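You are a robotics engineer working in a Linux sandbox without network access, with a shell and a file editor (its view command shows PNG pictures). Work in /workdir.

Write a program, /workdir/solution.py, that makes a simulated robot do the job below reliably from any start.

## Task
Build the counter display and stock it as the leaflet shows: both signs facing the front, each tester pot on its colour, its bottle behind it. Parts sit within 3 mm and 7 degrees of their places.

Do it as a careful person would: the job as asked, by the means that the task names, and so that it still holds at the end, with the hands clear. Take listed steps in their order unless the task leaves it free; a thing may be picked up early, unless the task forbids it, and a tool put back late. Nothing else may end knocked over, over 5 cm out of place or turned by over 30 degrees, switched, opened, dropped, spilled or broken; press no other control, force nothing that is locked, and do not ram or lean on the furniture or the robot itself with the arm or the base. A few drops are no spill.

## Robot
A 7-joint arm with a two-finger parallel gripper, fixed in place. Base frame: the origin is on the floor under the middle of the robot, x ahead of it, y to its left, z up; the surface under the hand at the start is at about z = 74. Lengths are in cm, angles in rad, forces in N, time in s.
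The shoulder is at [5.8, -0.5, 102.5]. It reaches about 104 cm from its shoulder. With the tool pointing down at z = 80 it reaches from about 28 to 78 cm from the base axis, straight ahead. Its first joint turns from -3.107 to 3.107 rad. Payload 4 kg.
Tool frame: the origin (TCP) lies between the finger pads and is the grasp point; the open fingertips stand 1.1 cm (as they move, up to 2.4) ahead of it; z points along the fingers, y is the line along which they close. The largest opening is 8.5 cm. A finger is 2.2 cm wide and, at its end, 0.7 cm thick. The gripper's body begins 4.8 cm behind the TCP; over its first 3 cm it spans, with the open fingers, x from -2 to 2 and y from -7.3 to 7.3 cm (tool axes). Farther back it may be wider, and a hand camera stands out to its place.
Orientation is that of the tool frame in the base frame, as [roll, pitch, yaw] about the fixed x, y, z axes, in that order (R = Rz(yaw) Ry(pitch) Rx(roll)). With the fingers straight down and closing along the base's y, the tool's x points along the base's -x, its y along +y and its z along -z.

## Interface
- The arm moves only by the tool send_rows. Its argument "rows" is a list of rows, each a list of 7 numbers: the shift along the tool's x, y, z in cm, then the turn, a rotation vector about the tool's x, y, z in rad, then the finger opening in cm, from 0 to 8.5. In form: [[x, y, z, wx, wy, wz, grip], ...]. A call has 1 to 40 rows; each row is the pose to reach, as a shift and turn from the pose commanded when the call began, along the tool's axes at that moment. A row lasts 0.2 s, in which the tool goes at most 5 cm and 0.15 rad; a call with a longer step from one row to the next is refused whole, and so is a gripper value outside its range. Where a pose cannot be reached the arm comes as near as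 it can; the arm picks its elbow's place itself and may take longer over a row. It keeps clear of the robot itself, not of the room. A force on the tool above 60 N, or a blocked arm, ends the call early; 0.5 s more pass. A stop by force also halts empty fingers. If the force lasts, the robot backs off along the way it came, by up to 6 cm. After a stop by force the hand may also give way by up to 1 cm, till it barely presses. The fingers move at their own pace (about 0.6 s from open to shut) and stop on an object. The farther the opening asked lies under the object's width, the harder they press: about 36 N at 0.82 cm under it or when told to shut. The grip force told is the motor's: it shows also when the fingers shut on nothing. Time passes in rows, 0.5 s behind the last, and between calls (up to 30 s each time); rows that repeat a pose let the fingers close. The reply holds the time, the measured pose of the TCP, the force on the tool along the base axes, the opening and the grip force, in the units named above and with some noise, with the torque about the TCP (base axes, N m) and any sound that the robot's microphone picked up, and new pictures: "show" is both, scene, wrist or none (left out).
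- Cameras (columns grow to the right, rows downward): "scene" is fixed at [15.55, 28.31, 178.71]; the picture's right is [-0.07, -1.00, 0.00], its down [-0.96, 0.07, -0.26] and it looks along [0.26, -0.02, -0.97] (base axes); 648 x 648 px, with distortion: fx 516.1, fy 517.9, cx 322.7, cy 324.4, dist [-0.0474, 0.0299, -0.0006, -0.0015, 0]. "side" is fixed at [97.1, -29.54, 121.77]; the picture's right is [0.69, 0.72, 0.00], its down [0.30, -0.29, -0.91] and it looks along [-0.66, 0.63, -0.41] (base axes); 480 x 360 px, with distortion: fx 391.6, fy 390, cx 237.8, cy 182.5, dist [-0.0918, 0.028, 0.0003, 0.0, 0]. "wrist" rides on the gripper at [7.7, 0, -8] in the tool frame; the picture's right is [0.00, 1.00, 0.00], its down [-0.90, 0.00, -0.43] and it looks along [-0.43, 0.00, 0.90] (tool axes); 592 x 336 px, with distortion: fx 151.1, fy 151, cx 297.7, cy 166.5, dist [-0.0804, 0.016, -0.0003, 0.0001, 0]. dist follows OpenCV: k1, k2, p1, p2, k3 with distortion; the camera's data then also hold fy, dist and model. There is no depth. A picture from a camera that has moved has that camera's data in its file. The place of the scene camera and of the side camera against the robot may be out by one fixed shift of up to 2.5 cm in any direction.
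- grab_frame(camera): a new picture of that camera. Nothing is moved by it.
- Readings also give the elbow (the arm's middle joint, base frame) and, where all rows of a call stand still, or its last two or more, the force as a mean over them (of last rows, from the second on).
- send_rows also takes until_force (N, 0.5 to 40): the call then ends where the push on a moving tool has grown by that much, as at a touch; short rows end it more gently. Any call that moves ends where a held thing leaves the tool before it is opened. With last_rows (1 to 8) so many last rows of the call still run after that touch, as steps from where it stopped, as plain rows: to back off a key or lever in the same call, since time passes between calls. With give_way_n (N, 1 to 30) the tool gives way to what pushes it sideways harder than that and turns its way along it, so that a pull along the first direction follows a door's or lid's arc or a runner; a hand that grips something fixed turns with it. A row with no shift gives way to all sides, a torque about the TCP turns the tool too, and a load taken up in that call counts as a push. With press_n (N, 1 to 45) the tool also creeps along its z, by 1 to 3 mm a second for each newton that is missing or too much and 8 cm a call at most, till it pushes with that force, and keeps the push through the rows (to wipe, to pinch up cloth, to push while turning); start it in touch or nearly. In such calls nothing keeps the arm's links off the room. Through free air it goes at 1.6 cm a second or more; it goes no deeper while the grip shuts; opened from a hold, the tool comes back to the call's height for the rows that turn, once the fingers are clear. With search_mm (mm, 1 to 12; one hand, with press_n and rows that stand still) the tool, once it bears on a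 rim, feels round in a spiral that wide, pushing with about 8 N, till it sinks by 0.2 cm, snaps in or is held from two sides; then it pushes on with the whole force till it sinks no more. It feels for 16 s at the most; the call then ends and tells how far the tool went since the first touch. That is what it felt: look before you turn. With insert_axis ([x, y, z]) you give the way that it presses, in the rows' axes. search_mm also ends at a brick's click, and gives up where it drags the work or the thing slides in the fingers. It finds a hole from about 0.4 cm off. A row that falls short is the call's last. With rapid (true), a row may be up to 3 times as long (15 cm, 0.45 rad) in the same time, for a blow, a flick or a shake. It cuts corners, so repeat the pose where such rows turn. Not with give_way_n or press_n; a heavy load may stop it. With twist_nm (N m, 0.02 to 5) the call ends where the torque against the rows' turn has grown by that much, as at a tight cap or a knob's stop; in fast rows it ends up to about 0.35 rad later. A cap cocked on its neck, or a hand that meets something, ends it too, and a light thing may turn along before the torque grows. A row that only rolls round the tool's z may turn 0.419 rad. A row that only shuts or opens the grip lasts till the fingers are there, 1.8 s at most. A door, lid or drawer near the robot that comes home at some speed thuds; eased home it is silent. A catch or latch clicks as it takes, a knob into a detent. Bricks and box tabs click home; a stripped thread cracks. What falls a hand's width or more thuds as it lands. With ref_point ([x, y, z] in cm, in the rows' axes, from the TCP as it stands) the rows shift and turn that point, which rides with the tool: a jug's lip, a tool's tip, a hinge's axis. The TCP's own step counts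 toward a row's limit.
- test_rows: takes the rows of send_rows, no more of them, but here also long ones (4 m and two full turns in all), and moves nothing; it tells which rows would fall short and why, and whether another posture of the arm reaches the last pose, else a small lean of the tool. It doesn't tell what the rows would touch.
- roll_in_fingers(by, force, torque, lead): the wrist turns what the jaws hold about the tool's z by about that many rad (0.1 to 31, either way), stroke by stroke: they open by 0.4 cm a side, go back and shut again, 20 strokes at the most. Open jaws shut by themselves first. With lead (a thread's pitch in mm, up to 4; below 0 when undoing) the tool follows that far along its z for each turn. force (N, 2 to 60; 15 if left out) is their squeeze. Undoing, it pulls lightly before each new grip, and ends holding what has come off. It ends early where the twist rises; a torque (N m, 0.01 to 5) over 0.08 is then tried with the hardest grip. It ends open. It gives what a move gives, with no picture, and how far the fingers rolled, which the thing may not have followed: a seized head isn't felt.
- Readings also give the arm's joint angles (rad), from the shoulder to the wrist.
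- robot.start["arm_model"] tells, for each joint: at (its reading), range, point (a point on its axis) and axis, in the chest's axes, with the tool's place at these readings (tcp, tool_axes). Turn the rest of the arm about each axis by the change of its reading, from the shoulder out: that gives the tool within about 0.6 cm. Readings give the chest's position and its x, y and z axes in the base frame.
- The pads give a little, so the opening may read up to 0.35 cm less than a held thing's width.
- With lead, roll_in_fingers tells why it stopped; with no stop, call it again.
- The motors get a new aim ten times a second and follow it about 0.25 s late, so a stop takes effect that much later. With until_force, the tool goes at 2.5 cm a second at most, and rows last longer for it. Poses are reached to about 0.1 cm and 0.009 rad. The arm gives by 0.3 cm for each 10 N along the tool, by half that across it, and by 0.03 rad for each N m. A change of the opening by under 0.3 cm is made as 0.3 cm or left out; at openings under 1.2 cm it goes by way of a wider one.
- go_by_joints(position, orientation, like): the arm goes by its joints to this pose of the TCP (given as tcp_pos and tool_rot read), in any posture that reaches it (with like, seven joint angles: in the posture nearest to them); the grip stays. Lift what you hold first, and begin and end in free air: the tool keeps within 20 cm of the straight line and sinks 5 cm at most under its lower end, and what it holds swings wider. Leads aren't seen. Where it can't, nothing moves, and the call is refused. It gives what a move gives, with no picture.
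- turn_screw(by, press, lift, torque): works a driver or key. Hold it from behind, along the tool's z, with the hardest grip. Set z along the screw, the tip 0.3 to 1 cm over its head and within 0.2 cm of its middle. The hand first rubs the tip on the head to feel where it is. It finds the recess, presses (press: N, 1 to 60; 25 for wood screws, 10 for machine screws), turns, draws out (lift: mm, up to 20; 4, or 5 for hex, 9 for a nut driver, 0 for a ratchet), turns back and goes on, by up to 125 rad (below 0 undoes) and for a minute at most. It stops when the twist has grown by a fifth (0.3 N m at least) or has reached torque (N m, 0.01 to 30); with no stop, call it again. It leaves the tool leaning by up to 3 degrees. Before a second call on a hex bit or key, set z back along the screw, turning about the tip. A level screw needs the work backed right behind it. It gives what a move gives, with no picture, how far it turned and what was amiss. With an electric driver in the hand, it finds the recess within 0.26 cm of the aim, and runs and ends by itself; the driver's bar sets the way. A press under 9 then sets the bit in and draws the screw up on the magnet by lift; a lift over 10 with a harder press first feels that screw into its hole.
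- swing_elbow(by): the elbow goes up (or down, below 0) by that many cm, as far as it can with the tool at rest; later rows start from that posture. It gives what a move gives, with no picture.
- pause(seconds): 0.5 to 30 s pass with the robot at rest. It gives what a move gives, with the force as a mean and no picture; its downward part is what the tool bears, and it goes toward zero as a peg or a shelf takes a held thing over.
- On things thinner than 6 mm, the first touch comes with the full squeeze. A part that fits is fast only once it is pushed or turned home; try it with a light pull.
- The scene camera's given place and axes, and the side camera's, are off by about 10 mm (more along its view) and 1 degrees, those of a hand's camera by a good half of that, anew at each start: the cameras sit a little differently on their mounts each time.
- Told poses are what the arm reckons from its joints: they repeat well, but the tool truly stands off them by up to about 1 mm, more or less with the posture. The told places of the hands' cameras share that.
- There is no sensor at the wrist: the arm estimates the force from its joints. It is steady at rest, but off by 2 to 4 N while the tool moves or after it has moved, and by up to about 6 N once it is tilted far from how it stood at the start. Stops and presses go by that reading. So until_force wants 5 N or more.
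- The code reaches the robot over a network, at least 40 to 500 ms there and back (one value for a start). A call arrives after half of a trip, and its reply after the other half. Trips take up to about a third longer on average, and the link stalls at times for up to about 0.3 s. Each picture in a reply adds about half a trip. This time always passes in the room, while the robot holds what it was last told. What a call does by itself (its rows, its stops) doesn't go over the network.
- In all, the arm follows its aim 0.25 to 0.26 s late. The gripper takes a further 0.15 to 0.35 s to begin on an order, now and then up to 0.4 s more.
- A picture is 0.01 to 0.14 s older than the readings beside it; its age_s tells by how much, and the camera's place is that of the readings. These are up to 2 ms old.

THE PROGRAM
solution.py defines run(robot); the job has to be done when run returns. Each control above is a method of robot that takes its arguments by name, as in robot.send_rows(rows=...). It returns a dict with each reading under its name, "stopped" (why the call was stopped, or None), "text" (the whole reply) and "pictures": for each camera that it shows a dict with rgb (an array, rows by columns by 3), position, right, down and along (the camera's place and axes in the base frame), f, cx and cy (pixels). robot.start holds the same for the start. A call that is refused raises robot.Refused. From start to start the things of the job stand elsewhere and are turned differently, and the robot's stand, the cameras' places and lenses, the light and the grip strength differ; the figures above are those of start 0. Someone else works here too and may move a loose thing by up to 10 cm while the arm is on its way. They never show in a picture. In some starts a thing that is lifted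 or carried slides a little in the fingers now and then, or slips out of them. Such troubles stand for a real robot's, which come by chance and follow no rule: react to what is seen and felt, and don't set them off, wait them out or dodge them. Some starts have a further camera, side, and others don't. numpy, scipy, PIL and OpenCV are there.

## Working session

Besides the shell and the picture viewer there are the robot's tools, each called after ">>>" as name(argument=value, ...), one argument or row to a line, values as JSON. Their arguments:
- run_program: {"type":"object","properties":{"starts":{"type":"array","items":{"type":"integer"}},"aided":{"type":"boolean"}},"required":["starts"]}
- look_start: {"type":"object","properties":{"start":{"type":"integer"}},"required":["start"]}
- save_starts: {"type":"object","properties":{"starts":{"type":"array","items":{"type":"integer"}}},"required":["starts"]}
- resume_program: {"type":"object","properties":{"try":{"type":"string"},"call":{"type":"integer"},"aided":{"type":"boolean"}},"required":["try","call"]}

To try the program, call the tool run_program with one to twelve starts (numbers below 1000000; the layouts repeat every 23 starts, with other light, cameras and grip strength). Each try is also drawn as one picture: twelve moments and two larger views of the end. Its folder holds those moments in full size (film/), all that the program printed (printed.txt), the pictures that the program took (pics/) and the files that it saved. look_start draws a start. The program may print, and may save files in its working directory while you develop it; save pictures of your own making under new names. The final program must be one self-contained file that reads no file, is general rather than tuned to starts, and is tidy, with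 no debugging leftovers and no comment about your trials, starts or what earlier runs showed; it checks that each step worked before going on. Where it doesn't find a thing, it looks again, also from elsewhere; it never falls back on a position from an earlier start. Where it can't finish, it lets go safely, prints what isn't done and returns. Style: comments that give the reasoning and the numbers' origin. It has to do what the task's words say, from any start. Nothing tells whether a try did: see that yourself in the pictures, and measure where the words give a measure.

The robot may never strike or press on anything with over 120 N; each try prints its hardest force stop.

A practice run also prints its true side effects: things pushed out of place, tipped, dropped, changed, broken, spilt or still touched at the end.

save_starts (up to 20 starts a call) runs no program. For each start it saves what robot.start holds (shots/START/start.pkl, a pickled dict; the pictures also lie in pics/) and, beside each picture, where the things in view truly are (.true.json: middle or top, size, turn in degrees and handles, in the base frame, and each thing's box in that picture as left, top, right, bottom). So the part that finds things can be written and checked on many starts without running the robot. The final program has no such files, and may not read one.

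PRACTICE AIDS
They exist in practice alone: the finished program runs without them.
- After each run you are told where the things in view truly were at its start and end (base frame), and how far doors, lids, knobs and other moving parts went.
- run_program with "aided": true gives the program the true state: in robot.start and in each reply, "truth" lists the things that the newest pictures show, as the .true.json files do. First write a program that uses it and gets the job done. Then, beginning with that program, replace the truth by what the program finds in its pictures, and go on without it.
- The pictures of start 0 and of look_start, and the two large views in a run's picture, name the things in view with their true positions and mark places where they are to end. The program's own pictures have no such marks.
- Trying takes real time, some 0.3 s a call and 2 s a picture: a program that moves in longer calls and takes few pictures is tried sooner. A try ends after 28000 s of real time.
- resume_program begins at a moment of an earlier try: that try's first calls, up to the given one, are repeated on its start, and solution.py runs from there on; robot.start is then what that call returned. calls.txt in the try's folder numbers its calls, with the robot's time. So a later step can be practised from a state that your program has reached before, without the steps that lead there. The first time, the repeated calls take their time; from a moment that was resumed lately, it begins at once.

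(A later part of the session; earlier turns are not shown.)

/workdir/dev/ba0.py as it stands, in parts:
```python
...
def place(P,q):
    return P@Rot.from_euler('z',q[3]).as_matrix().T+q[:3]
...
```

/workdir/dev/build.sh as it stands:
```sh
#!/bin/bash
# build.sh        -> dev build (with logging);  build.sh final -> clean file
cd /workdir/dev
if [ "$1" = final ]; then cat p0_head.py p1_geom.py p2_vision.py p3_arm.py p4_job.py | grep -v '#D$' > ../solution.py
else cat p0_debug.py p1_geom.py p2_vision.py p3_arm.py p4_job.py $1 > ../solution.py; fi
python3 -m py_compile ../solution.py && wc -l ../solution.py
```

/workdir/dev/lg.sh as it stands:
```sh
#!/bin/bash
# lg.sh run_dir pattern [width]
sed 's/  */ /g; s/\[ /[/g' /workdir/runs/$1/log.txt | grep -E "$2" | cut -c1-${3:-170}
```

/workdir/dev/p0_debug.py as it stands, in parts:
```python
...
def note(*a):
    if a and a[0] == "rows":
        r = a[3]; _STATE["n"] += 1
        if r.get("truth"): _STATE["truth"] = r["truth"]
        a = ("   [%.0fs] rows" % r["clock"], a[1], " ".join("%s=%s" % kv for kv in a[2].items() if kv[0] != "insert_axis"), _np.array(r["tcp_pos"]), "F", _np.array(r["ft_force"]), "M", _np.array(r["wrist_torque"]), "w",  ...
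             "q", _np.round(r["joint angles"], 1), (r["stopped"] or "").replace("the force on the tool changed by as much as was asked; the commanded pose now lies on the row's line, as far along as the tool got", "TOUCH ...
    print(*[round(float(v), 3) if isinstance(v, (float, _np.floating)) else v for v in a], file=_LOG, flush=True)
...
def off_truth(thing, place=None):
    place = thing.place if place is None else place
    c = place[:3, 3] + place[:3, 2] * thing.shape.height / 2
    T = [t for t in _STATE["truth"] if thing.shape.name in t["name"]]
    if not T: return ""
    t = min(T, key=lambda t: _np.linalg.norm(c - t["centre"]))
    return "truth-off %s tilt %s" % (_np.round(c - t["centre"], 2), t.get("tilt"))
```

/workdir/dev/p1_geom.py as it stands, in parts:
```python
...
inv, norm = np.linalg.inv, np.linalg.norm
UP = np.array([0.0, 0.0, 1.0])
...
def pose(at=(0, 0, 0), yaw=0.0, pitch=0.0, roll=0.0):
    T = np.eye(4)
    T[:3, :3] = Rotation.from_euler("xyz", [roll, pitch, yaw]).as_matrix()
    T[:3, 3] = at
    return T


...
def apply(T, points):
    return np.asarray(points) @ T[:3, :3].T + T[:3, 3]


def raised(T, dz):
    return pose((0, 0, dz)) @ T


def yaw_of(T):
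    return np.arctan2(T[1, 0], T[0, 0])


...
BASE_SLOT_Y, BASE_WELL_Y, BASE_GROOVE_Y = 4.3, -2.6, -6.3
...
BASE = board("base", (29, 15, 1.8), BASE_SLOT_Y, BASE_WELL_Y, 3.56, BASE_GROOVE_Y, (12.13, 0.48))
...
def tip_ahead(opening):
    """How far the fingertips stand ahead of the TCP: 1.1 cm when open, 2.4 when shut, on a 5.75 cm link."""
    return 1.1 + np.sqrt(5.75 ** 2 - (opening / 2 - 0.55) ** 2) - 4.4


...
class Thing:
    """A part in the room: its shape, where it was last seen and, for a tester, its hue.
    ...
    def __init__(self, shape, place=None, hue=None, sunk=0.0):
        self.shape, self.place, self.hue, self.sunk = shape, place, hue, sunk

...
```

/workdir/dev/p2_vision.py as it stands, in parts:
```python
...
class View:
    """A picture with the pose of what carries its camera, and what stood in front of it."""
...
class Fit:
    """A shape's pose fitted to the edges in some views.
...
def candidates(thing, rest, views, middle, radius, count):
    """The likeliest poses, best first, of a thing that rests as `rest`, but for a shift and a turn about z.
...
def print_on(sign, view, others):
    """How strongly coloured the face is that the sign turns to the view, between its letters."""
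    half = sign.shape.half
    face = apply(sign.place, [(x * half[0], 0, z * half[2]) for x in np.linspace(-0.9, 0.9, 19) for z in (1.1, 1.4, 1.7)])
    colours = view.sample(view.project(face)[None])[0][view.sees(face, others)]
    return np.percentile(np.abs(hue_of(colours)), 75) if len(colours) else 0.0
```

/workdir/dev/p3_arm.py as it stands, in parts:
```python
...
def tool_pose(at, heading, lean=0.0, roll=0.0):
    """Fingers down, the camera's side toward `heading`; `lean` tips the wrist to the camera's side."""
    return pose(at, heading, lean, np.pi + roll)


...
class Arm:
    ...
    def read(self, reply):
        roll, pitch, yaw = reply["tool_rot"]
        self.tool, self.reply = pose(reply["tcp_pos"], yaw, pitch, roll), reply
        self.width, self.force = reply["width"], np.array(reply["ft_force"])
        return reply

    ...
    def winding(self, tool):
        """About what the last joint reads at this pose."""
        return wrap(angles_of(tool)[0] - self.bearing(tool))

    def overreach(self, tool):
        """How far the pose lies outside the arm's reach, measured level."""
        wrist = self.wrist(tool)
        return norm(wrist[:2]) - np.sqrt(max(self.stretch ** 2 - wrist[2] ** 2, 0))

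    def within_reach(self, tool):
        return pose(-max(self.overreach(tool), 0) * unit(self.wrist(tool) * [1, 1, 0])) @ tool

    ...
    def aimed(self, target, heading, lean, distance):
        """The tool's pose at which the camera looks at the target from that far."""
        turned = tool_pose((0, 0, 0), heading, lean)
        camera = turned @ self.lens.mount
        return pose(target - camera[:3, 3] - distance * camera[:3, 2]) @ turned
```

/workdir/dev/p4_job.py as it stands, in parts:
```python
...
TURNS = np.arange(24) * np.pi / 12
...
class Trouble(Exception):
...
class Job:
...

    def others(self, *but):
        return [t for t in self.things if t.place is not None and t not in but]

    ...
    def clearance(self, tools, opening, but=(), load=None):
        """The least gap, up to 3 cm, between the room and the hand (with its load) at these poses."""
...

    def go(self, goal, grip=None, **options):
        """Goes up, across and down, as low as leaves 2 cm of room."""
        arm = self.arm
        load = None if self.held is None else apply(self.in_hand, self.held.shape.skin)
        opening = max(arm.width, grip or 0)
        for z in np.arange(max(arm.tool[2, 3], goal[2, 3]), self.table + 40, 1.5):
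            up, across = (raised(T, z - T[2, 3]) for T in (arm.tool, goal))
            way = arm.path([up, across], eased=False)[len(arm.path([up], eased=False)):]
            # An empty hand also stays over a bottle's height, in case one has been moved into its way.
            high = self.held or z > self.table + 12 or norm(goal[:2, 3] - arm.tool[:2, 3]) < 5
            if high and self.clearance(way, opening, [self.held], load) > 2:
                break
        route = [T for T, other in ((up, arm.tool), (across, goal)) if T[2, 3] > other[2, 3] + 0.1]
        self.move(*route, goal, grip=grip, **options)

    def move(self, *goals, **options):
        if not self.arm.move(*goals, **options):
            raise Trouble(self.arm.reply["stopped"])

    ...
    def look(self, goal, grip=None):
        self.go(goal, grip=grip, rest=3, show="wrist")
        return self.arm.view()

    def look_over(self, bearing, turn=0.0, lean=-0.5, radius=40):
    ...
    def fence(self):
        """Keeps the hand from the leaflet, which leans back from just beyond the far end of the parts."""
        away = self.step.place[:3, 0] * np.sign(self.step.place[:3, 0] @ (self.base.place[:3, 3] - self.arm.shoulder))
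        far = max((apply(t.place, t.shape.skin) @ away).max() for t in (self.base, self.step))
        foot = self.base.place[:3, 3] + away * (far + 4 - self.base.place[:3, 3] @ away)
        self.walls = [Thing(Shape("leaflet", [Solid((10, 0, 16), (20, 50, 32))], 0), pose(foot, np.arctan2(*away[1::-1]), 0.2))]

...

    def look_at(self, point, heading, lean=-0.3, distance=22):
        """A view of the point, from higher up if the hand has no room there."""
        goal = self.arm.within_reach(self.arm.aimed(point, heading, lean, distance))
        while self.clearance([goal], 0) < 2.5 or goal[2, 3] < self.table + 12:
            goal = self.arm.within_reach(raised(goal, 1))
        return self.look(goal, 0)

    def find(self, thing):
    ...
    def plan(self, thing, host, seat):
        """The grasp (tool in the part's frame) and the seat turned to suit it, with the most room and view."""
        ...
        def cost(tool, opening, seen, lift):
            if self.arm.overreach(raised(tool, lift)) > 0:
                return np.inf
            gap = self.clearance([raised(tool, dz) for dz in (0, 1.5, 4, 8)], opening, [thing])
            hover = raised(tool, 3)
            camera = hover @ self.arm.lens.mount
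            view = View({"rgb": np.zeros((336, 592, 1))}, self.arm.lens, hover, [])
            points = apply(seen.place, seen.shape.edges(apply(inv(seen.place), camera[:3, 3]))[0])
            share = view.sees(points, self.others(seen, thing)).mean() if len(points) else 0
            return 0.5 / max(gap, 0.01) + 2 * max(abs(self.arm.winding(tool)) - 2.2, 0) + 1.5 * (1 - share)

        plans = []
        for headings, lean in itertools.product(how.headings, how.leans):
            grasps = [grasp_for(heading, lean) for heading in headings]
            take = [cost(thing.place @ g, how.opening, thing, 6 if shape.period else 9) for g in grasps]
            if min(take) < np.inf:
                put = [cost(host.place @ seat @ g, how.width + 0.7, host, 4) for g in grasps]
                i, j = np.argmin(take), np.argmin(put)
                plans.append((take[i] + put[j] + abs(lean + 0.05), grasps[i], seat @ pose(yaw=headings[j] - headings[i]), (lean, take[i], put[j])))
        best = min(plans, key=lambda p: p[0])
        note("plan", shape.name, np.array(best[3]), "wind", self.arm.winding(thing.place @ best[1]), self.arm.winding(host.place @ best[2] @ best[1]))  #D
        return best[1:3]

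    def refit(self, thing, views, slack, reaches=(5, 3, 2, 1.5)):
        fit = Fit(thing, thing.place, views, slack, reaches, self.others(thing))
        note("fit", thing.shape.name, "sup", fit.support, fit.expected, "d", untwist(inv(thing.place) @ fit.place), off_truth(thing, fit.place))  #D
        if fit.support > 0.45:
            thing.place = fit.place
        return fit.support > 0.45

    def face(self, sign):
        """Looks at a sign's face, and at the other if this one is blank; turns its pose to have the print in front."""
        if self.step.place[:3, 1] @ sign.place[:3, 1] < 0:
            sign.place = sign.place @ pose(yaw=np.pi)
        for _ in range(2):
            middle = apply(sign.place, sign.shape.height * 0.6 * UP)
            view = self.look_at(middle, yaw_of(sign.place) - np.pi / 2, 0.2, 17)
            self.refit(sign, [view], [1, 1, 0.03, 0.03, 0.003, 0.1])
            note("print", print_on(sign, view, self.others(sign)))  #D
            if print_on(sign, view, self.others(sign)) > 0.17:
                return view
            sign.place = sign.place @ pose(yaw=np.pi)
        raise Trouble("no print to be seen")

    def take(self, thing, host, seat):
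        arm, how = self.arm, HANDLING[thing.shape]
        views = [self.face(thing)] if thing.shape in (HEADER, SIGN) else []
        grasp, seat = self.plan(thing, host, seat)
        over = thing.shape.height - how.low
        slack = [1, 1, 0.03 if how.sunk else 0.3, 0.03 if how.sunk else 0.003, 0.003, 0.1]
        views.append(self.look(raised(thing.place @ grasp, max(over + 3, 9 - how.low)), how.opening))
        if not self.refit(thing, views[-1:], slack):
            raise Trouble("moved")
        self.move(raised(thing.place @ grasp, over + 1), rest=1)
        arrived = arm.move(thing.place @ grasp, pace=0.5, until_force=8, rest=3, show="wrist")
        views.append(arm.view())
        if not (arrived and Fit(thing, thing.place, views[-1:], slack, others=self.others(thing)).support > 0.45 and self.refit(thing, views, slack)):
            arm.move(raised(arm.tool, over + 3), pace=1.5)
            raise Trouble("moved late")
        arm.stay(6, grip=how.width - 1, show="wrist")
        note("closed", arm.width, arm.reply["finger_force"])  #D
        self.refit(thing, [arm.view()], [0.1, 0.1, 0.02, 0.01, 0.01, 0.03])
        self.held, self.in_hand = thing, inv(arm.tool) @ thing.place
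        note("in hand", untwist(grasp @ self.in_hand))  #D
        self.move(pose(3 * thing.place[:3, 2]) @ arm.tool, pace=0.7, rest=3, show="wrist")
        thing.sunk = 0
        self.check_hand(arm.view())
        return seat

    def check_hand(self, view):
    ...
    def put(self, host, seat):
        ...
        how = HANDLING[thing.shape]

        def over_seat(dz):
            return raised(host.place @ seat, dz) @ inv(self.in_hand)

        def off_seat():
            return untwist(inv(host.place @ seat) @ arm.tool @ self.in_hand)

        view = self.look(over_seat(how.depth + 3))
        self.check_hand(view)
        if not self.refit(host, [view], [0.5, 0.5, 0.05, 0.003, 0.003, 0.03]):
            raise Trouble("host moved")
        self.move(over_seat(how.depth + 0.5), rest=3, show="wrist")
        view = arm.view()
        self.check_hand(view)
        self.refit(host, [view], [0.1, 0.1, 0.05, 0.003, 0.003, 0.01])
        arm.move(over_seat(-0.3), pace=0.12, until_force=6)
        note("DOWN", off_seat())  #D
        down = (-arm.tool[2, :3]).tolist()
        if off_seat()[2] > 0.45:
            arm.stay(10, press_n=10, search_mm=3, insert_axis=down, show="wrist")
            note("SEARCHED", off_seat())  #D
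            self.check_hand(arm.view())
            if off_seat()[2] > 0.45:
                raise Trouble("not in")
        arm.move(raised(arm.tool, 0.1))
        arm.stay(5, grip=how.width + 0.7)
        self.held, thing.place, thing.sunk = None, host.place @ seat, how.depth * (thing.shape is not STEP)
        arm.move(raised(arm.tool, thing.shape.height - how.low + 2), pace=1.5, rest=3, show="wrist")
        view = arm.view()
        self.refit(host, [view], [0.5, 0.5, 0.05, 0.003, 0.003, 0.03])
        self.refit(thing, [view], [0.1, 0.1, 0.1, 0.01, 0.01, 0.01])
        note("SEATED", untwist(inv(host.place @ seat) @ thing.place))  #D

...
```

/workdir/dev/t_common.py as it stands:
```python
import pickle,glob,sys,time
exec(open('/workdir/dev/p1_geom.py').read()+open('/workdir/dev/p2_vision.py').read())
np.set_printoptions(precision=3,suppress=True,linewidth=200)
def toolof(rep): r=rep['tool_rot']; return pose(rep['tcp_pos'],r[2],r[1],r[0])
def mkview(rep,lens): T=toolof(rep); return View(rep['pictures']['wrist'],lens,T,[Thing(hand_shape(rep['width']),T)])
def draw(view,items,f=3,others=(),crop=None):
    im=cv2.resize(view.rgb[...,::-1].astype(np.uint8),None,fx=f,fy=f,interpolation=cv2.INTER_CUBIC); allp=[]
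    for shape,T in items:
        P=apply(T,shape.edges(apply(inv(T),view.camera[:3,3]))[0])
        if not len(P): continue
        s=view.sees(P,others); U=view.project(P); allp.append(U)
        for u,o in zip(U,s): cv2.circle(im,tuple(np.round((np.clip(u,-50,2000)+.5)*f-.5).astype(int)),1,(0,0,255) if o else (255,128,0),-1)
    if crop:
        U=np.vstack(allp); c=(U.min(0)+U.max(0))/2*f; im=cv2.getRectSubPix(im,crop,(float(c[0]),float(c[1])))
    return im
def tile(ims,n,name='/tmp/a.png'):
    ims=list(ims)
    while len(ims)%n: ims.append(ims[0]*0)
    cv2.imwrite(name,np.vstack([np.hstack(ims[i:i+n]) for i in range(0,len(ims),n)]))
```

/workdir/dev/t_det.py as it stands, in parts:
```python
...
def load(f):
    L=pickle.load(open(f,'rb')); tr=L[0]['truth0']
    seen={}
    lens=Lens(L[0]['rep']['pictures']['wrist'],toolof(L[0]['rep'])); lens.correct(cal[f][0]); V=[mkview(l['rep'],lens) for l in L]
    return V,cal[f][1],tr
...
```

View /tmp/a.png

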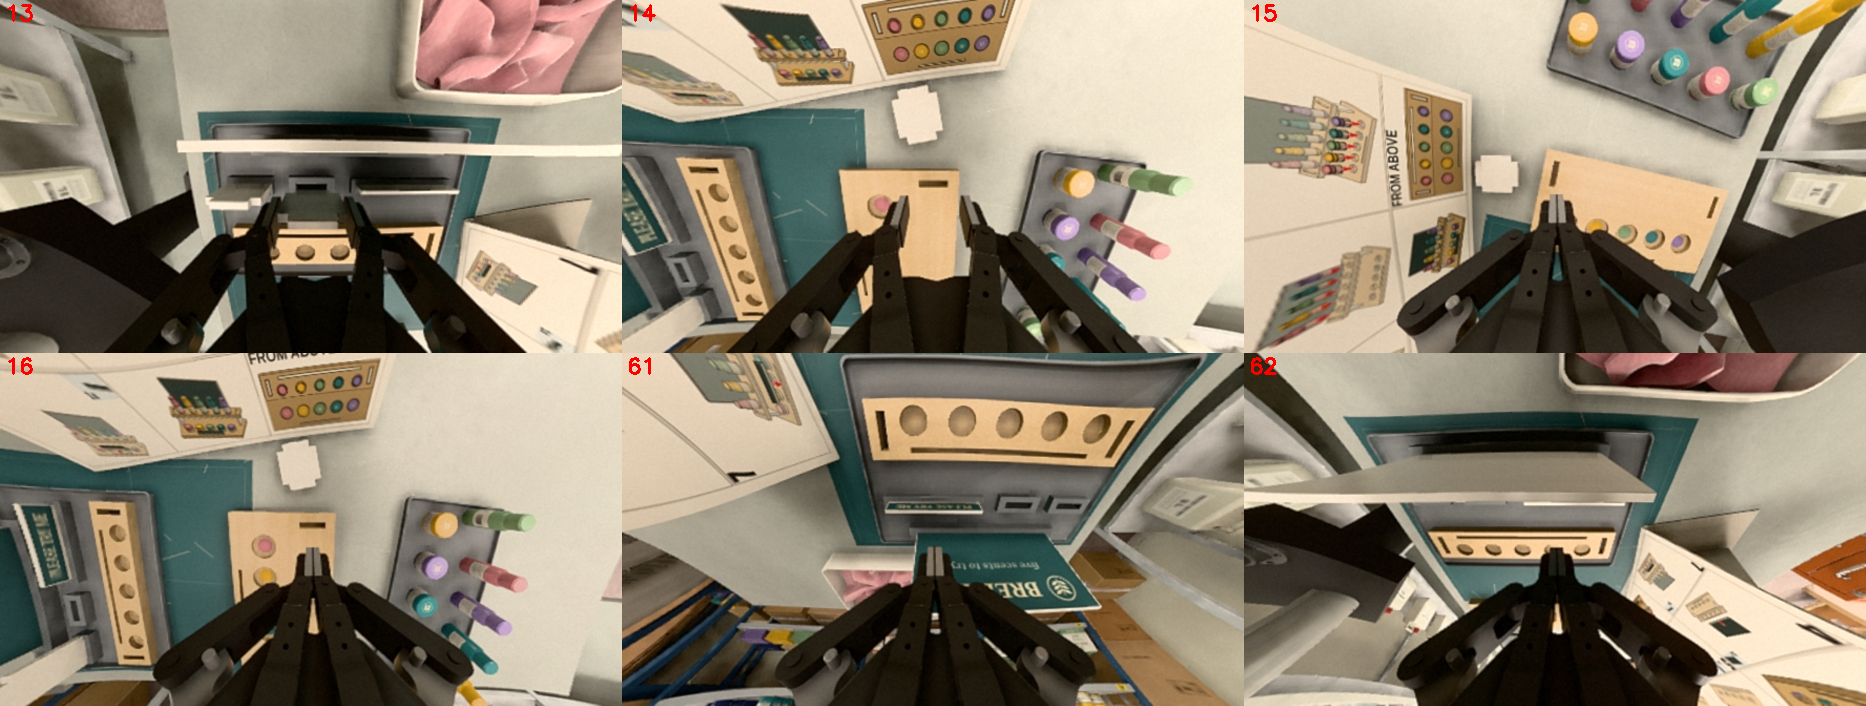

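```bash
cd /workdir/dev
python3 - <<'E'
s=open('p4_job.py').read()
# host handling
s=s.replace('''    def others(self, *but):''','''    def relocate(self, thing, place):
        """Takes a new pose for the thing, and moves what has been put on it along."""
        for other in self.things:
            if other.host is thing:
                self.relocate(other, place @ inv(thing.place) @ other.place)
        thing.place = place

    def others(self, *but):''')
s=s.replace('''            thing.place = fit.place
        return fit.support > 0.45''','''            self.relocate(thing, fit.place)
        return fit.support > 0.45''')
s=s.replace('''        self.go(goal, grip=grip, rest=3, show="wrist")
        return self.arm.view()
''','''        self.go(goal, grip=None if self.held else grip, rest=3, show="wrist")
        return self.view()

    def view(self):
        if self.held:
            self.held.place = self.arm.tool @ self.in_hand
        return self.arm.view()
''')
s=s.replace('''    def look_at(self, point, heading, lean=-0.3, distance=22):
        """A view of the point, from higher up if the hand has no room there."""
        goal = self.arm.within_reach(self.arm.aimed(point, heading, lean, distance))
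        while self.clearance([goal], 0) < 2.5 or goal[2, 3] < self.table + 12:
            goal = self.arm.within_reach(raised(goal, 1))
        return self.look(goal, 0)
''','''    def look_at(self, point, heading, lean=-0.3, distance=24):
        """A view of the point, from higher up if the hand has no room there."""
        goal = self.arm.within_reach(self.arm.aimed(point, heading, lean, distance))
        while self.clearance([goal], self.arm.width if self.held else 0, [self.held], self.load()) < 2:
            goal = self.arm.within_reach(raised(goal, 1))
        return self.look(goal, 0)

    def find_base(self):
        middle = self.base.place[:3, 3]
        bearing = np.arctan2(*(middle - self.arm.shoulder)[1::-1])
        for turn in (0, -1.3, 1.3):
            view = self.look_at(middle, bearing + turn, -0.3, 30)
            for guess, _ in candidates(self.base, pose(self.table * UP), [view], middle, 14, 4):
                riders = [Thing(t.shape, guess @ inv(self.base.place) @ t.place) for t in self.things if t.host]
                fit = Fit(self.base, guess, [view], reaches=(8, 5, 3, 2, 1.5), others=riders + [self.held] * bool(self.held))
                note("base?", fit.support, off_truth(self.base, fit.place))  #D
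                if fit.support > 0.75:
                    return self.relocate(self.base, fit.place)
        raise Trouble("the base is nowhere to be seen")

    def draw_base(self, length):
        """Draws the base toward the robot, along the trays, with the shut fingers in its middle well."""
        shift = -length * self.away
        self.find_base()
        well = apply(self.base.place, (0, BASE_WELL_Y, BASE.height - 0.55))
        tools = [tool_pose(well, heading, lean) @ pose((0, 0, -tip_ahead(0))) for heading in TURNS for lean in (0, -0.2)]
        tools = [T for T in tools if self.arm.overreach(raised(T, 6)) < 0 and abs(self.arm.winding(T)) < 2]
        tool = max(tools, key=lambda T: min(self.clearance([raised(T, dz) for dz in (0, 4, 8)], 0, [self.base]), 1.2) + 0.1 * T[2, 2] * -1 - 0.01 * abs(self.arm.winding(T)))
        self.go(raised(tool, 4), grip=0)
        if self.arm.move(tool, pace=0.4, until_force=8):
            # The fingers have about 0.7 cm of play in the well.
            self.arm.move(pose(shift - 0.7 * self.away) @ tool, pace=0.4, until_force=25)
            self.arm.move(pose(0.4 * self.away) @ self.arm.tool)
        self.move(raised(self.arm.tool, 5), pace=1.5)
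        self.relocate(self.base, pose(shift) @ self.base.place)
        self.find_base()
''')
s=s.replace('''        load = None if self.held is None else apply(self.in_hand, self.held.shape.skin)
''','''        load = self.load()
''')
s=s.replace('''    def go(self, goal''','''    def load(self):
        return None if self.held is None else apply(self.in_hand, self.held.shape.skin)

    def go(self, goal''')
s=s.replace("        away = self.step.place[:3, 0] * np.sign","        self.away = away = self.step.place[:3, 0] * np.sign")
a=s.index('    def face(self'); b=s.index('    def take(self')
s=s[:a]+'''    def face(self, sign):
        """Looks at a sign's face, and at the other if this one is blank; turns its pose to have the print in front."""
        if (self.base.place[:3, 3] - sign.place[:3, 3]) @ sign.place[:3, 1] > 0:
            sign.place = sign.place @ pose(yaw=np.pi)
        faces = []
        for _ in range(2):
            view = self.look_at(apply(sign.place, sign.shape.height * 0.6 * UP), yaw_of(sign.place) - np.pi / 2, 0.4, 17)
            if not self.refit(sign, [view], [1, 1, 0.03, 0.03, 0.003, 0.1]):
                raise Trouble("moved")
            faces.append((print_on(sign, view, self.others(sign)), sign.place, view))
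            note("print", faces[-1][0])  #D
            if faces[-1][0] > 0.2:
                break
            sign.place = sign.place @ pose(yaw=np.pi)
        _, sign.place, view = max(faces, key=lambda face: face[0])
        return view

'''+s[b:]
s=s.replace('''        best = min(plans, key=lambda p: p[0])
''','''        best = min(plans, key=lambda p: p[0])
        if best[0] == np.inf:
            self.draw_base(3.5)
            return self.plan(thing, host, seat)
''')
s=s.replace('''        view = self.look(over_seat(how.depth + 3))
        self.check_hand(view)
        if not self.refit(host, [view], [0.5, 0.5, 0.05, 0.003, 0.003, 0.03]):
            raise Trouble("host moved")
''','''        for _ in range(3):
            view = self.look(over_seat(how.depth + 3))
            self.check_hand(view)
            if self.refit(host, [view], [0.5, 0.5, 0.05, 0.003, 0.003, 0.03]):
                break
            note("HOST MOVED")  #D
            self.find_base()
        else:
            raise Trouble("host moved")
''')
s=s.replace('''        self.held, thing.place, thing.sunk = None,''','''        thing.host = host
        self.held, thing.place, thing.sunk = None,''')
s=s.replace('''            view = View({"rgb"''','''            view = View({"rgb"''')
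open('p4_job.py','w').write(s)
s=open('p1_geom.py').read()
s=s.replace("self.shape, self.place, self.hue, self.sunk = shape, place, hue, sunk","self.shape, self.place, self.hue, self.sunk, self.host = shape, place, hue, sunk, None")
open('p1_geom.py','w').write(s)
E
./build.sh
```

```text
1052 ../solution.py
```

>>> run_program(
  starts=[1,2,3,4,5,6,7,8],
  aided=true,
)

```text
start 1: the program crashed; ended at 593 s after 166 calls; force stops 0; side effects: tester pot teal is still touched; picture: runs/009_start1/film.png
truly, at the start (base frame, cm): display base middle [48.4, 37.6, 74.9], turned -146.0 degrees; display side middle [19.8, 64.3, 77.8], turned -45.0 degrees; display side middle [14.5, 59.0, 77.8], turned -45.0 degrees; display step middle [28.7, 61.2, 75.1], turned 45.0 degrees; header board middle [18.9, 70.9, 80.9], turned 45.0 degrees; front sign middle [27.9, 72.5, 76.0], turned 45.0 degrees; tester pot middle [57.8, 23.2, 76.0], turned -47.0 degrees; tester bottle middle [72.4, 25.8, 78.0], turned -47.0 degrees; tester pot middle [71.5, 35.8, 76.0], turned -47.0 degrees; tester bottle middle [58.7, 13.2, 78.0], turned -47.0 degrees; tester pot middle [53.3, 19.0, 76.0], turned -47.0 degrees; tester bottle middle [76.9, 30.0, 78.0], turned -47.0 degrees; tester pot middle [62.4, 27.4, 76.0], turned -47.0 degrees; tester bottle middle [63.3, 17.4, 78.0], turned -47.0 degrees; tester pot middle [67.0, 31.6, 76.0], turned -47.0 degrees; tester bottle middle [67.8, 21.6, 78.0], turned -47.0 degrees
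truly, at the end (base frame, cm): display base middle [48.4, 37.7, 74.9], turned -146.0 degrees; display side middle [61.4, 41.3, 78.0], turned -146.0 degrees; display side middle [40.2, 27.0, 78.0], turned -146.0 degrees; display step middle [50.8, 34.2, 81.0], turned -146.0 degrees; header board middle [51.6, 33.0, 87.0], turned -146.0 degrees; front sign middle [27.6, 72.8, 76.1], turned 44.0 degrees; tester pot middle [54.9, 45.3, 76.6], turned 62.0 degrees; tester bottle middle [58.2, 40.4, 84.5], turned -180.0 degrees; tester pot middle [50.9, 42.5, 76.6], turned -118.0 degrees; tester bottle middle [54.3, 37.7, 84.5], turned 62.0 degrees; tester pot middle [46.9, 39.8, 76.6], turned 156.0 degrees; tester bottle middle [32.3, 52.8, 75.3], turned -43.0 degrees; tester pot middle [52.3, 30.4, 98.6], turned 61.0 degrees; tester bottle middle [46.3, 32.4, 84.5], turned 45.0 degrees; tester pot middle [67.0, 31.6, 76.0], turned -47.0 degrees; tester bottle middle [42.2, 29.6, 84.5], turned -14.0 degrees
Traceback (most recent call last):
  File "solution.py", line 1050, in run
    job.build()
    ~~~~~~~~~^^
  File "solution.py", line 1026, in build
    self.put(host, self.take(thing, host, seat))
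    ~~~~~~~~^^^^^^^^^^^^^^^^^^^^^^^^^^^^^^^^^^^^
  File "solution.py", line 971, in put
    view = self.look(over_seat(how.depth + 3))
  File "solution.py", line 717, in look
    self.go(goal, grip=None if self.held else grip, rest=3, show="wrist")
    ~~~~~~~^^^^^^^^^^^^^^^^^^^^^^^^^^^^^^^^^^^^^^^^^^^^^^^^^^^^^^^^^^^^^^
  File "solution.py", line 708, in go
    self.move(*route, goal, grip=grip, **options)
    ~~~~~~~~~^^^^^^^^^^^^^^^^^^^^^^^^^^^^^^^^^^^^
  File "solution.py", line 711, in move
    if not self.arm.move(*goals, **options):
           ~~~~~~~~~~~~~^^^^^^^^^^^^^^^^^^^
  File "solution.py", line 607, in move
    return self.follow(poses + poses[-1:] * rest, **options)
           ~~~~~~~~~~~^^^^^^^^^^^^^^^^^^^^^^^^^^^^^^^^^^^^^^
  File "solution.py", line 599, in follow
    self.read(self.robot.send_rows(rows=rows, show="none" if poses else show, **options))
              ~~~~~~~~~~~~~~~~~~~~^^^^^^^^^^^^^^^^^^^^^^^^^^^^^^^^^^^^^^^^^^^^^^^^^^^^^^
Refused: row 1 steps farther than a row can; nothing moved

start 2: the program ran to its end; ended at 677 s after 196 calls; force stops 0; side effects: tester bottle purple on the floor; picture: runs/009_start2/film.png
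truly, at the start (base frame, cm): display base middle [49.7, 29.8, 74.9], turned -45.0 degrees; display side middle [26.9, 50.2, 77.8], turned -45.0 degrees; display side middle [21.6, 44.9, 77.8], turned -45.0 degrees; display step middle [35.7, 47.0, 75.1], turned 45.0 degrees; header board middle [26.0, 56.8, 80.9], turned 45.0 degrees; front sign middle [35.0, 58.3, 76.0], turned 45.0 degrees; tester pot middle [66.1, 9.1, 76.0], turned -46.0 degrees; tester bottle middle [80.6, 11.9, 78.0], turned -46.0 degrees; tester pot middle [79.6, 21.9, 76.0], turned -46.0 degrees; tester bottle middle [67.1, -1.0, 78.0], turned -46.0 degrees; tester pot middle [61.6, 4.8, 76.0], turned -46.0 degrees; tester bottle middle [86.2, 17.2, 78.0], turned 164.0 degrees; tester pot middle [70.6, 13.4, 76.0], turned -46.0 degrees; tester bottle middle [71.6, 3.3, 78.0], turned -46.0 degrees; tester pot middle [75.1, 17.7, 76.0], turned -46.0 degrees; tester bottle middle [76.1, 7.6, 78.0], turned -46.0 degrees
truly, at the end (base frame, cm): display base middle [49.7, 29.8, 74.9], turned -45.0 degrees; display side middle [43.8, 41.9, 78.0], turned -45.0 degrees; display side middle [61.8, 23.7, 78.0], turned 135.0 degrees; display step middle [52.9, 32.8, 81.0], turned -45.0 degrees; header board middle [54.1, 34.1, 87.0], turned -45.0 degrees; front sign middle [45.3, 25.4, 76.4], turned -45.0 degrees; tester pot middle [41.1, 34.8, 76.6], turned 29.0 degrees; tester bottle middle [45.5, 38.9, 84.5], turned -48.0 degrees; tester pot middle [44.5, 31.4, 76.6], turned 30.0 degrees; tester bottle middle [48.8, 35.5, 84.5], turned -16.0 degrees; tester pot middle [47.9, 27.9, 76.6], turned 89.0 degrees; tester bottle middle [52.2, 32.2, 84.5], turned -150.0 degrees; tester pot middle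 [51.3, 24.4, 76.6], turned 149.0 degrees; tester bottle middle [55.6, 28.8, 84.5], turned -15.0 degrees; tester pot middle [54.7, 21.0, 76.6], turned 88.0 degrees; tester bottle middle [28.0, 31.9, 1.3], turned 12.0 degrees

start 3: the program ran to its end; ended at 421 s after 116 calls; force stops 0; side effects: none; picture: runs/009_start3/film.png
truly, at the start (base frame, cm): display base middle [60.1, 35.7, 74.9], turned -52.0 degrees; display side middle [30.4, 53.7, 77.8], turned -45.0 degrees; display side middle [25.1, 48.4, 77.8], turned -45.0 degrees; display step middle [39.2, 50.6, 75.1], turned 45.0 degrees; header board middle [29.5, 60.3, 80.9], turned 45.0 degrees; front sign middle [38.5, 61.9, 76.0], turned 45.0 degrees; tester pot middle [68.0, 11.2, 76.0], turned -44.0 degrees; tester bottle middle [82.4, 14.6, 78.0], turned -44.0 degrees; tester pot middle [80.9, 24.6, 76.0], turned -44.0 degrees; tester bottle middle [69.4, 1.2, 78.0], turned -44.0 degrees; tester pot middle [63.7, 6.8, 76.0], turned -44.0 degrees; tester bottle middle [86.7, 19.0, 78.0], turned -44.0 degrees; tester pot middle [72.3, 15.7, 76.0], turned -44.0 degrees; tester bottle middle [73.7, 5.7, 78.0], turned -44.0 degrees; tester pot middle [76.6, 20.1, 76.0], turned -44.0 degrees; tester bottle middle [78.0, 10.1, 78.0], turned -44.0 degrees
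truly, at the end (base frame, cm): display base middle [60.2, 35.7, 74.9], turned -52.0 degrees; display side middle [55.7, 48.4, 78.0], turned 128.0 degrees; display side middle [69.4, 30.3, 76.2], turned -160.0 degrees; display step middle [39.2, 50.6, 75.1], turned 45.0 degrees; header board middle [29.5, 60.3, 80.9], turned 45.0 degrees; front sign middle [38.5, 61.9, 76.0], turned 45.0 degrees; tester pot middle [52.3, 41.7, 76.6], turned -38.0 degrees; tester bottle middle [82.4, 14.6, 78.0], turned -44.0 degrees; tester pot middle [55.2, 37.9, 76.6], turned -128.0 degrees; tester bottle middle [69.4, 1.2, 78.0], turned -44.0 degrees; tester pot middle [58.1, 34.1, 76.6], turned -8.0 degrees; tester bottle middle [86.7, 19.0, 78.0], turned -44.0 degrees; tester pot middle [61.1, 30.2, 76.6], turned -80.0 degrees; tester bottle middle [73.7, 5.7, 78.0], turned -44.0 degrees; tester pot middle [64.0, 26.5, 76.6], turned -24.0 degrees; tester bottle middle [78.0, 10.1, 78.0], turned -44.0 degrees

start 4: the program ran to its end; ended at 653 s after 188 calls; force stops 0; side effects: none; picture: runs/009_start4/film.png
truly, at the start (base frame, cm): display base middle [39.0, 36.9, 74.9], turned 131.0 degrees; display side middle [11.1, 55.9, 77.8], turned -46.0 degrees; display side middle [5.7, 50.7, 77.8], turned -46.0 degrees; display step middle [19.9, 52.6, 75.1], turned 44.0 degrees; header board middle [10.3, 62.5, 80.9], turned 44.0 degrees; front sign middle [19.4, 63.9, 76.0], turned 44.0 degrees; tester pot middle [51.7, 15.4, 76.0], turned -44.0 degrees; tester bottle middle [66.0, 18.8, 78.0], turned -44.0 degrees; tester pot middle [64.6, 28.8, 76.0], turned -44.0 degrees; tester bottle middle [53.2, 5.3, 78.0], turned -44.0 degrees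; tester pot middle [47.2, 9.2, 76.0], turned 0.0 degrees; tester bottle middle [70.3, 23.3, 78.0], turned -44.0 degrees; tester pot middle [56.0, 19.8, 76.0], turned -44.0 degrees; tester bottle middle [57.5, 9.8, 78.0], turned -44.0 degrees; tester pot middle [60.3, 24.3, 76.0], turned -44.0 degrees; tester bottle middle [61.8, 14.3, 78.0], turned -44.0 degrees
truly, at the end (base frame, cm): display base middle [38.8, 36.9, 74.9], turned 131.0 degrees; display side middle [44.1, 24.4, 78.0], turned 131.0 degrees; display side middle [27.2, 43.7, 78.0], turned -49.0 degrees; display step middle [35.7, 34.1, 81.0], turned 131.0 degrees; header board middle [34.4, 32.8, 87.0], turned 131.0 degrees; front sign middle [19.1, 64.0, 76.0], turned 45.0 degrees; tester pot middle [47.1, 31.4, 76.6], turned -14.0 degrees; tester bottle middle [42.8, 27.5, 84.5], turned -33.0 degrees; tester pot middle [43.9, 35.0, 76.6], turned 145.0 degrees; tester bottle middle [39.5, 31.1, 84.5], turned -33.0 degrees; tester pot middle [40.8, 38.7, 76.6], turned -153.0 degrees; tester bottle middle [36.3, 34.7, 84.5], turned 100.0 degrees; tester pot middle [37.7, 42.2, 76.6], turned 10.0 degrees; tester bottle middle [57.4, 9.8, 78.0], turned -50.0 degrees; tester pot middle [34.6, 45.8, 76.6], turned 74.0 degrees; tester bottle middle [30.1, 41.9, 84.5], turned -2.0 degrees

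start 5: the program crashed; ended at 113 s after 23 calls; force stops 0; side effects: none; picture: runs/009_start5/film.png
truly, at the start (base frame, cm): display base middle [50.1, 37.4, 74.9], turned 136.0 degrees; display side middle [23.3, 53.7, 77.8], turned -45.0 degrees; display side middle [18.0, 48.4, 77.8], turned -45.0 degrees; display step middle [32.2, 50.6, 75.1], turned 45.0 degrees; header board middle [22.4, 60.3, 80.9], turned 45.0 degrees; front sign middle [31.5, 61.9, 76.0], turned 45.0 degrees; tester pot middle [62.7, 11.2, 76.0], turned -46.0 degrees; tester bottle middle [77.2, 14.0, 78.0], turned -46.0 degrees; tester pot middle [76.7, 22.3, 76.0], turned -145.0 degrees; tester bottle middle [63.8, 1.1, 78.0], turned -46.0 degrees; tester pot middle [58.3, 6.9, 76.0], turned -46.0 degrees; tester bottle middle [81.7, 18.3, 78.0], turned -46.0 degrees; tester pot middle [67.2, 15.5, 76.0], turned -46.0 degrees; tester bottle middle [68.3, 5.4, 78.0], turned -46.0 degrees; tester pot middle [71.7, 19.8, 76.0], turned -46.0 degrees; tester bottle middle [72.7, 9.7, 78.0], turned -46.0 degrees
truly, at the end (base frame, cm): display base middle [50.1, 37.4, 74.9], turned 136.0 degrees; display side middle [56.3, 25.4, 78.0], turned 136.0 degrees; display side middle [18.0, 48.4, 77.8], turned -45.0 degrees; display step middle [32.2, 50.6, 75.1], turned 45.0 degrees; header board middle [22.4, 60.3, 80.9], turned 45.0 degrees; front sign middle [31.5, 61.9, 76.0], turned 45.0 degrees; tester pot middle [62.7, 11.2, 76.0], turned -46.0 degrees; tester bottle middle [77.2, 14.0, 78.0], turned -46.0 degrees; tester pot middle [76.7, 22.3, 76.0], turned -145.0 degrees; tester bottle middle [63.8, 1.1, 78.0], turned -46.0 degrees; tester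 pot middle [58.3, 6.9, 76.0], turned -46.0 degrees; tester bottle middle [81.7, 18.3, 78.0], turned -46.0 degrees; tester pot middle [67.2, 15.5, 76.0], turned -46.0 degrees; tester bottle middle [68.3, 5.4, 78.0], turned -46.0 degrees; tester pot middle [71.7, 19.8, 76.0], turned -46.0 degrees; tester bottle middle [72.7, 9.7, 78.0], turned -46.0 degrees
Traceback (most recent call last):
  File "solution.py", line 1050, in run
    job.build()
    ~~~~~~~~~^^
  File "solution.py", line 1026, in build
    self.put(host, self.take(thing, host, seat))
                   ~~~~~~~~~^^^^^^^^^^^^^^^^^^^
  File "solution.py", line 929, in take
    grasp, seat = self.plan(thing, host, seat)
                  ~~~~~~~~~^^^^^^^^^^^^^^^^^^^
  File "solution.py", line 895, in plan
    best = min(plans, key=lambda p: p[0])
ValueError: min() iterable argument is empty

start 6: the program ran to its end; ended at 733 s after 153 calls; force stops 0; side effects: none; picture: runs/009_start6/film.png
truly, at the start (base frame, cm): display base middle [51.6, 37.2, 74.9], turned -146.0 degrees; display side middle [26.9, 57.3, 77.8], turned -45.0 degrees; display side middle [21.6, 52.0, 77.8], turned -45.0 degrees; display step middle [35.7, 54.1, 75.1], turned 45.0 degrees; header board middle [26.0, 63.8, 80.9], turned 45.0 degrees; front sign middle [35.0, 65.4, 76.0], turned 45.0 degrees; tester pot middle [65.1, 15.9, 76.0], turned -49.0 degrees; tester bottle middle [79.7, 18.1, 78.0], turned -49.0 degrees; tester pot middle [79.1, 28.2, 76.0], turned -49.0 degrees; tester bottle middle [65.7, 5.8, 78.0], turned -49.0 degrees; tester pot middle [60.4, 11.9, 76.0], turned -49.0 degrees; tester bottle middle [84.3, 22.1, 78.0], turned -49.0 degrees; tester pot middle [69.7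, 20.0, 76.0], turned -49.0 degrees; tester bottle middle [70.3, 9.9, 78.0], turned -49.0 degrees; tester pot middle [74.4, 24.1, 76.0], turned -49.0 degrees; tester bottle middle [75.0, 14.0, 78.0], turned -49.0 degrees
truly, at the end (base frame, cm): display base middle [51.2, 27.4, 74.9], turned -146.0 degrees; display side middle [27.0, 57.2, 77.8], turned -45.0 degrees; display side middle [21.7, 51.9, 77.8], turned -45.0 degrees; display step middle [35.8, 54.0, 75.1], turned 45.0 degrees; header board middle [26.7, 63.2, 80.9], turned 45.0 degrees; front sign middle [35.2, 65.3, 76.0], turned 45.0 degrees; tester pot middle [57.7, 34.9, 76.6], turned -93.0 degrees; tester bottle middle [79.7, 18.1, 78.0], turned -49.0 degrees; tester pot middle [45.1, 27.3, 77.2], turned -74.0 degrees; tester bottle middle [65.7, 5.8, 78.0], turned -49.0 degrees; tester pot middle [60.5, 20.3, 75.7], turned -49.0 degrees; tester bottle middle [84.3, 22.1, 78.0], turned -49.0 degrees; tester pot middle [45.7, 20.6, 77.5], turned 174.0 degrees; tester bottle middle [70.3, 9.9, 78.0], turned -49.0 degrees; tester pot middle [42.8, 23.4, 77.4], turned -88.0 degrees; tester bottle middle [75.0, 14.0, 78.0], turned -49.0 degrees

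start 7: the program ran to its end; ended at 750 s after 199 calls; force stops 0; side effects: none; picture: runs/009_start7/film.png
truly, at the start (base frame, cm): display base middle [46.4, 27.9, 74.9], turned 136.0 degrees; display side middle [20.2, 50.2, 77.8], turned -44.0 degrees; display side middle [14.9, 44.8, 77.8], turned -44.0 degrees; display step middle [29.0, 47.1, 75.1], turned 46.0 degrees; header board middle [19.2, 56.7, 80.9], turned 46.0 degrees; front sign middle [28.2, 58.4, 76.0], turned 46.0 degrees; tester pot middle [58.4, 7.8, 76.0], turned -47.0 degrees; tester bottle middle [73.0, 10.5, 78.0], turned -47.0 degrees; tester pot middle [72.0, 20.5, 76.0], turned -47.0 degrees; tester bottle middle [59.4, -2.3, 78.0], turned -47.0 degrees; tester pot middle [53.9, 3.5, 76.0], turned -47.0 degrees; tester bottle middle [77.5, 14.7, 78.0], turned -47.0 degrees; tester pot middle [63.0, 12.0, 76.0], turned -47.0 degrees; tester bottle middle [63.9, 1.9, 78.0], turned -47.0 degrees; tester pot middle [67.5, 16.3, 76.0], turned -47.0 degrees; tester bottle middle [68.5, 6.2, 78.0], turned -47.0 degrees
truly, at the end (base frame, cm): display base middle [46.3, 27.8, 74.9], turned 136.0 degrees; display side middle [52.6, 15.9, 78.0], turned 136.0 degrees; display side middle [34.1, 33.6, 78.0], turned -44.0 degrees; display step middle [43.4, 24.8, 81.0], turned 136.0 degrees; header board middle [42.4, 23.7, 87.0], turned 136.0 degrees; front sign middle [50.7, 32.4, 76.4], turned 136.0 degrees; tester pot middle [55.1, 23.1, 76.6], turned 103.0 degrees; tester bottle middle [51.0, 18.8, 84.5], turned 120.0 degrees; tester pot middle [51.5, 26.3, 76.6], turned 149.0 degrees; tester bottle middle [47.5, 22.1, 84.5], turned -15.0 degrees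; tester pot middle [48.1, 29.7, 76.6], turned 135.0 degrees; tester bottle middle [44.0, 25.3, 84.5], turned 120.0 degrees; tester pot middle [44.6, 33.1, 76.6], turned -14.0 degrees; tester bottle middle [40.6, 28.7, 84.5], turned -31.0 degrees; tester pot middle [41.2, 36.3, 76.6], turned 166.0 degrees; tester bottle middle [37.0, 32.1, 84.5], turned -16.0 degrees

start 8: the program ran to its end; ended at 873 s after 213 calls; force stops 0; side effects: none; picture: runs/009_start8/film.png
truly, at the start (base frame, cm): display base middle [44.0, 40.6, 74.9], turned -62.0 degrees; display side middle [15.9, 61.0, 77.8], turned -49.0 degrees; display side middle [10.3, 56.1, 77.8], turned -49.0 degrees; display step middle [24.5, 57.3, 75.1], turned 41.0 degrees; header board middle [15.4, 67.6, 80.9], turned 41.0 degrees; front sign middle [24.5, 68.6, 76.0], turned 41.0 degrees; tester pot middle [55.2, 18.3, 76.0], turned -45.0 degrees; tester bottle middle [69.6, 21.5, 78.0], turned -45.0 degrees; tester pot middle [70.8, 31.2, 76.0], turned -125.0 degrees; tester bottle middle [56.6, 8.2, 78.0], turned -45.0 degrees; tester pot middle [50.9, 13.8, 76.0], turned -45.0 degrees; tester bottle middle [74.0, 25.9, 78.0], turned -45.0 degrees; tester pot middle [59.6, 22.7, 76.0], turned -45.0 degrees; tester bottle middle [60.9, 12.6, 78.0], turned -45.0 degrees; tester pot middle [63.9, 27.1, 76.0], turned -45.0 degrees; tester bottle middle [65.3, 17.0, 78.0], turned -45.0 degrees
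truly, at the end (base frame, cm): display base middle [44.0, 40.6, 74.9], turned -62.0 degrees; display side middle [41.8, 53.9, 78.0], turned -62.0 degrees; display side middle [53.9, 31.4, 78.0], turned 118.0 degrees; display step middle [47.9, 42.7, 81.0], turned -62.0 degrees; header board middle [49.1, 43.4, 87.0], turned -62.0 degrees; front sign middle [24.4, 68.7, 76.0], turned 41.0 degrees; tester pot middle [37.1, 47.8, 76.6], turned 107.0 degrees; tester bottle middle [42.6, 50.8, 84.5], turned -120.0 degrees; tester pot middle [39.4, 43.5, 76.6], turned 40.0 degrees; tester bottle middle [44.8, 46.6, 84.5], turned -48.0 degrees; tester pot middle [41.7, 39.3, 76.6], turned 93.0 degrees; tester bottle middle [74.0, 25.9, 78.0], turned -45.0 degrees; tester pot middle [44.0, 35.2, 76.6], turned -30.0 degrees; tester bottle middle [49.4, 38.0, 84.5], turned -31.0 degrees; tester pot middle [46.3, 30.9, 76.6], turned -151.0 degrees; tester bottle middle [51.7, 33.8, 84.5], turned -17.0 degrees
```

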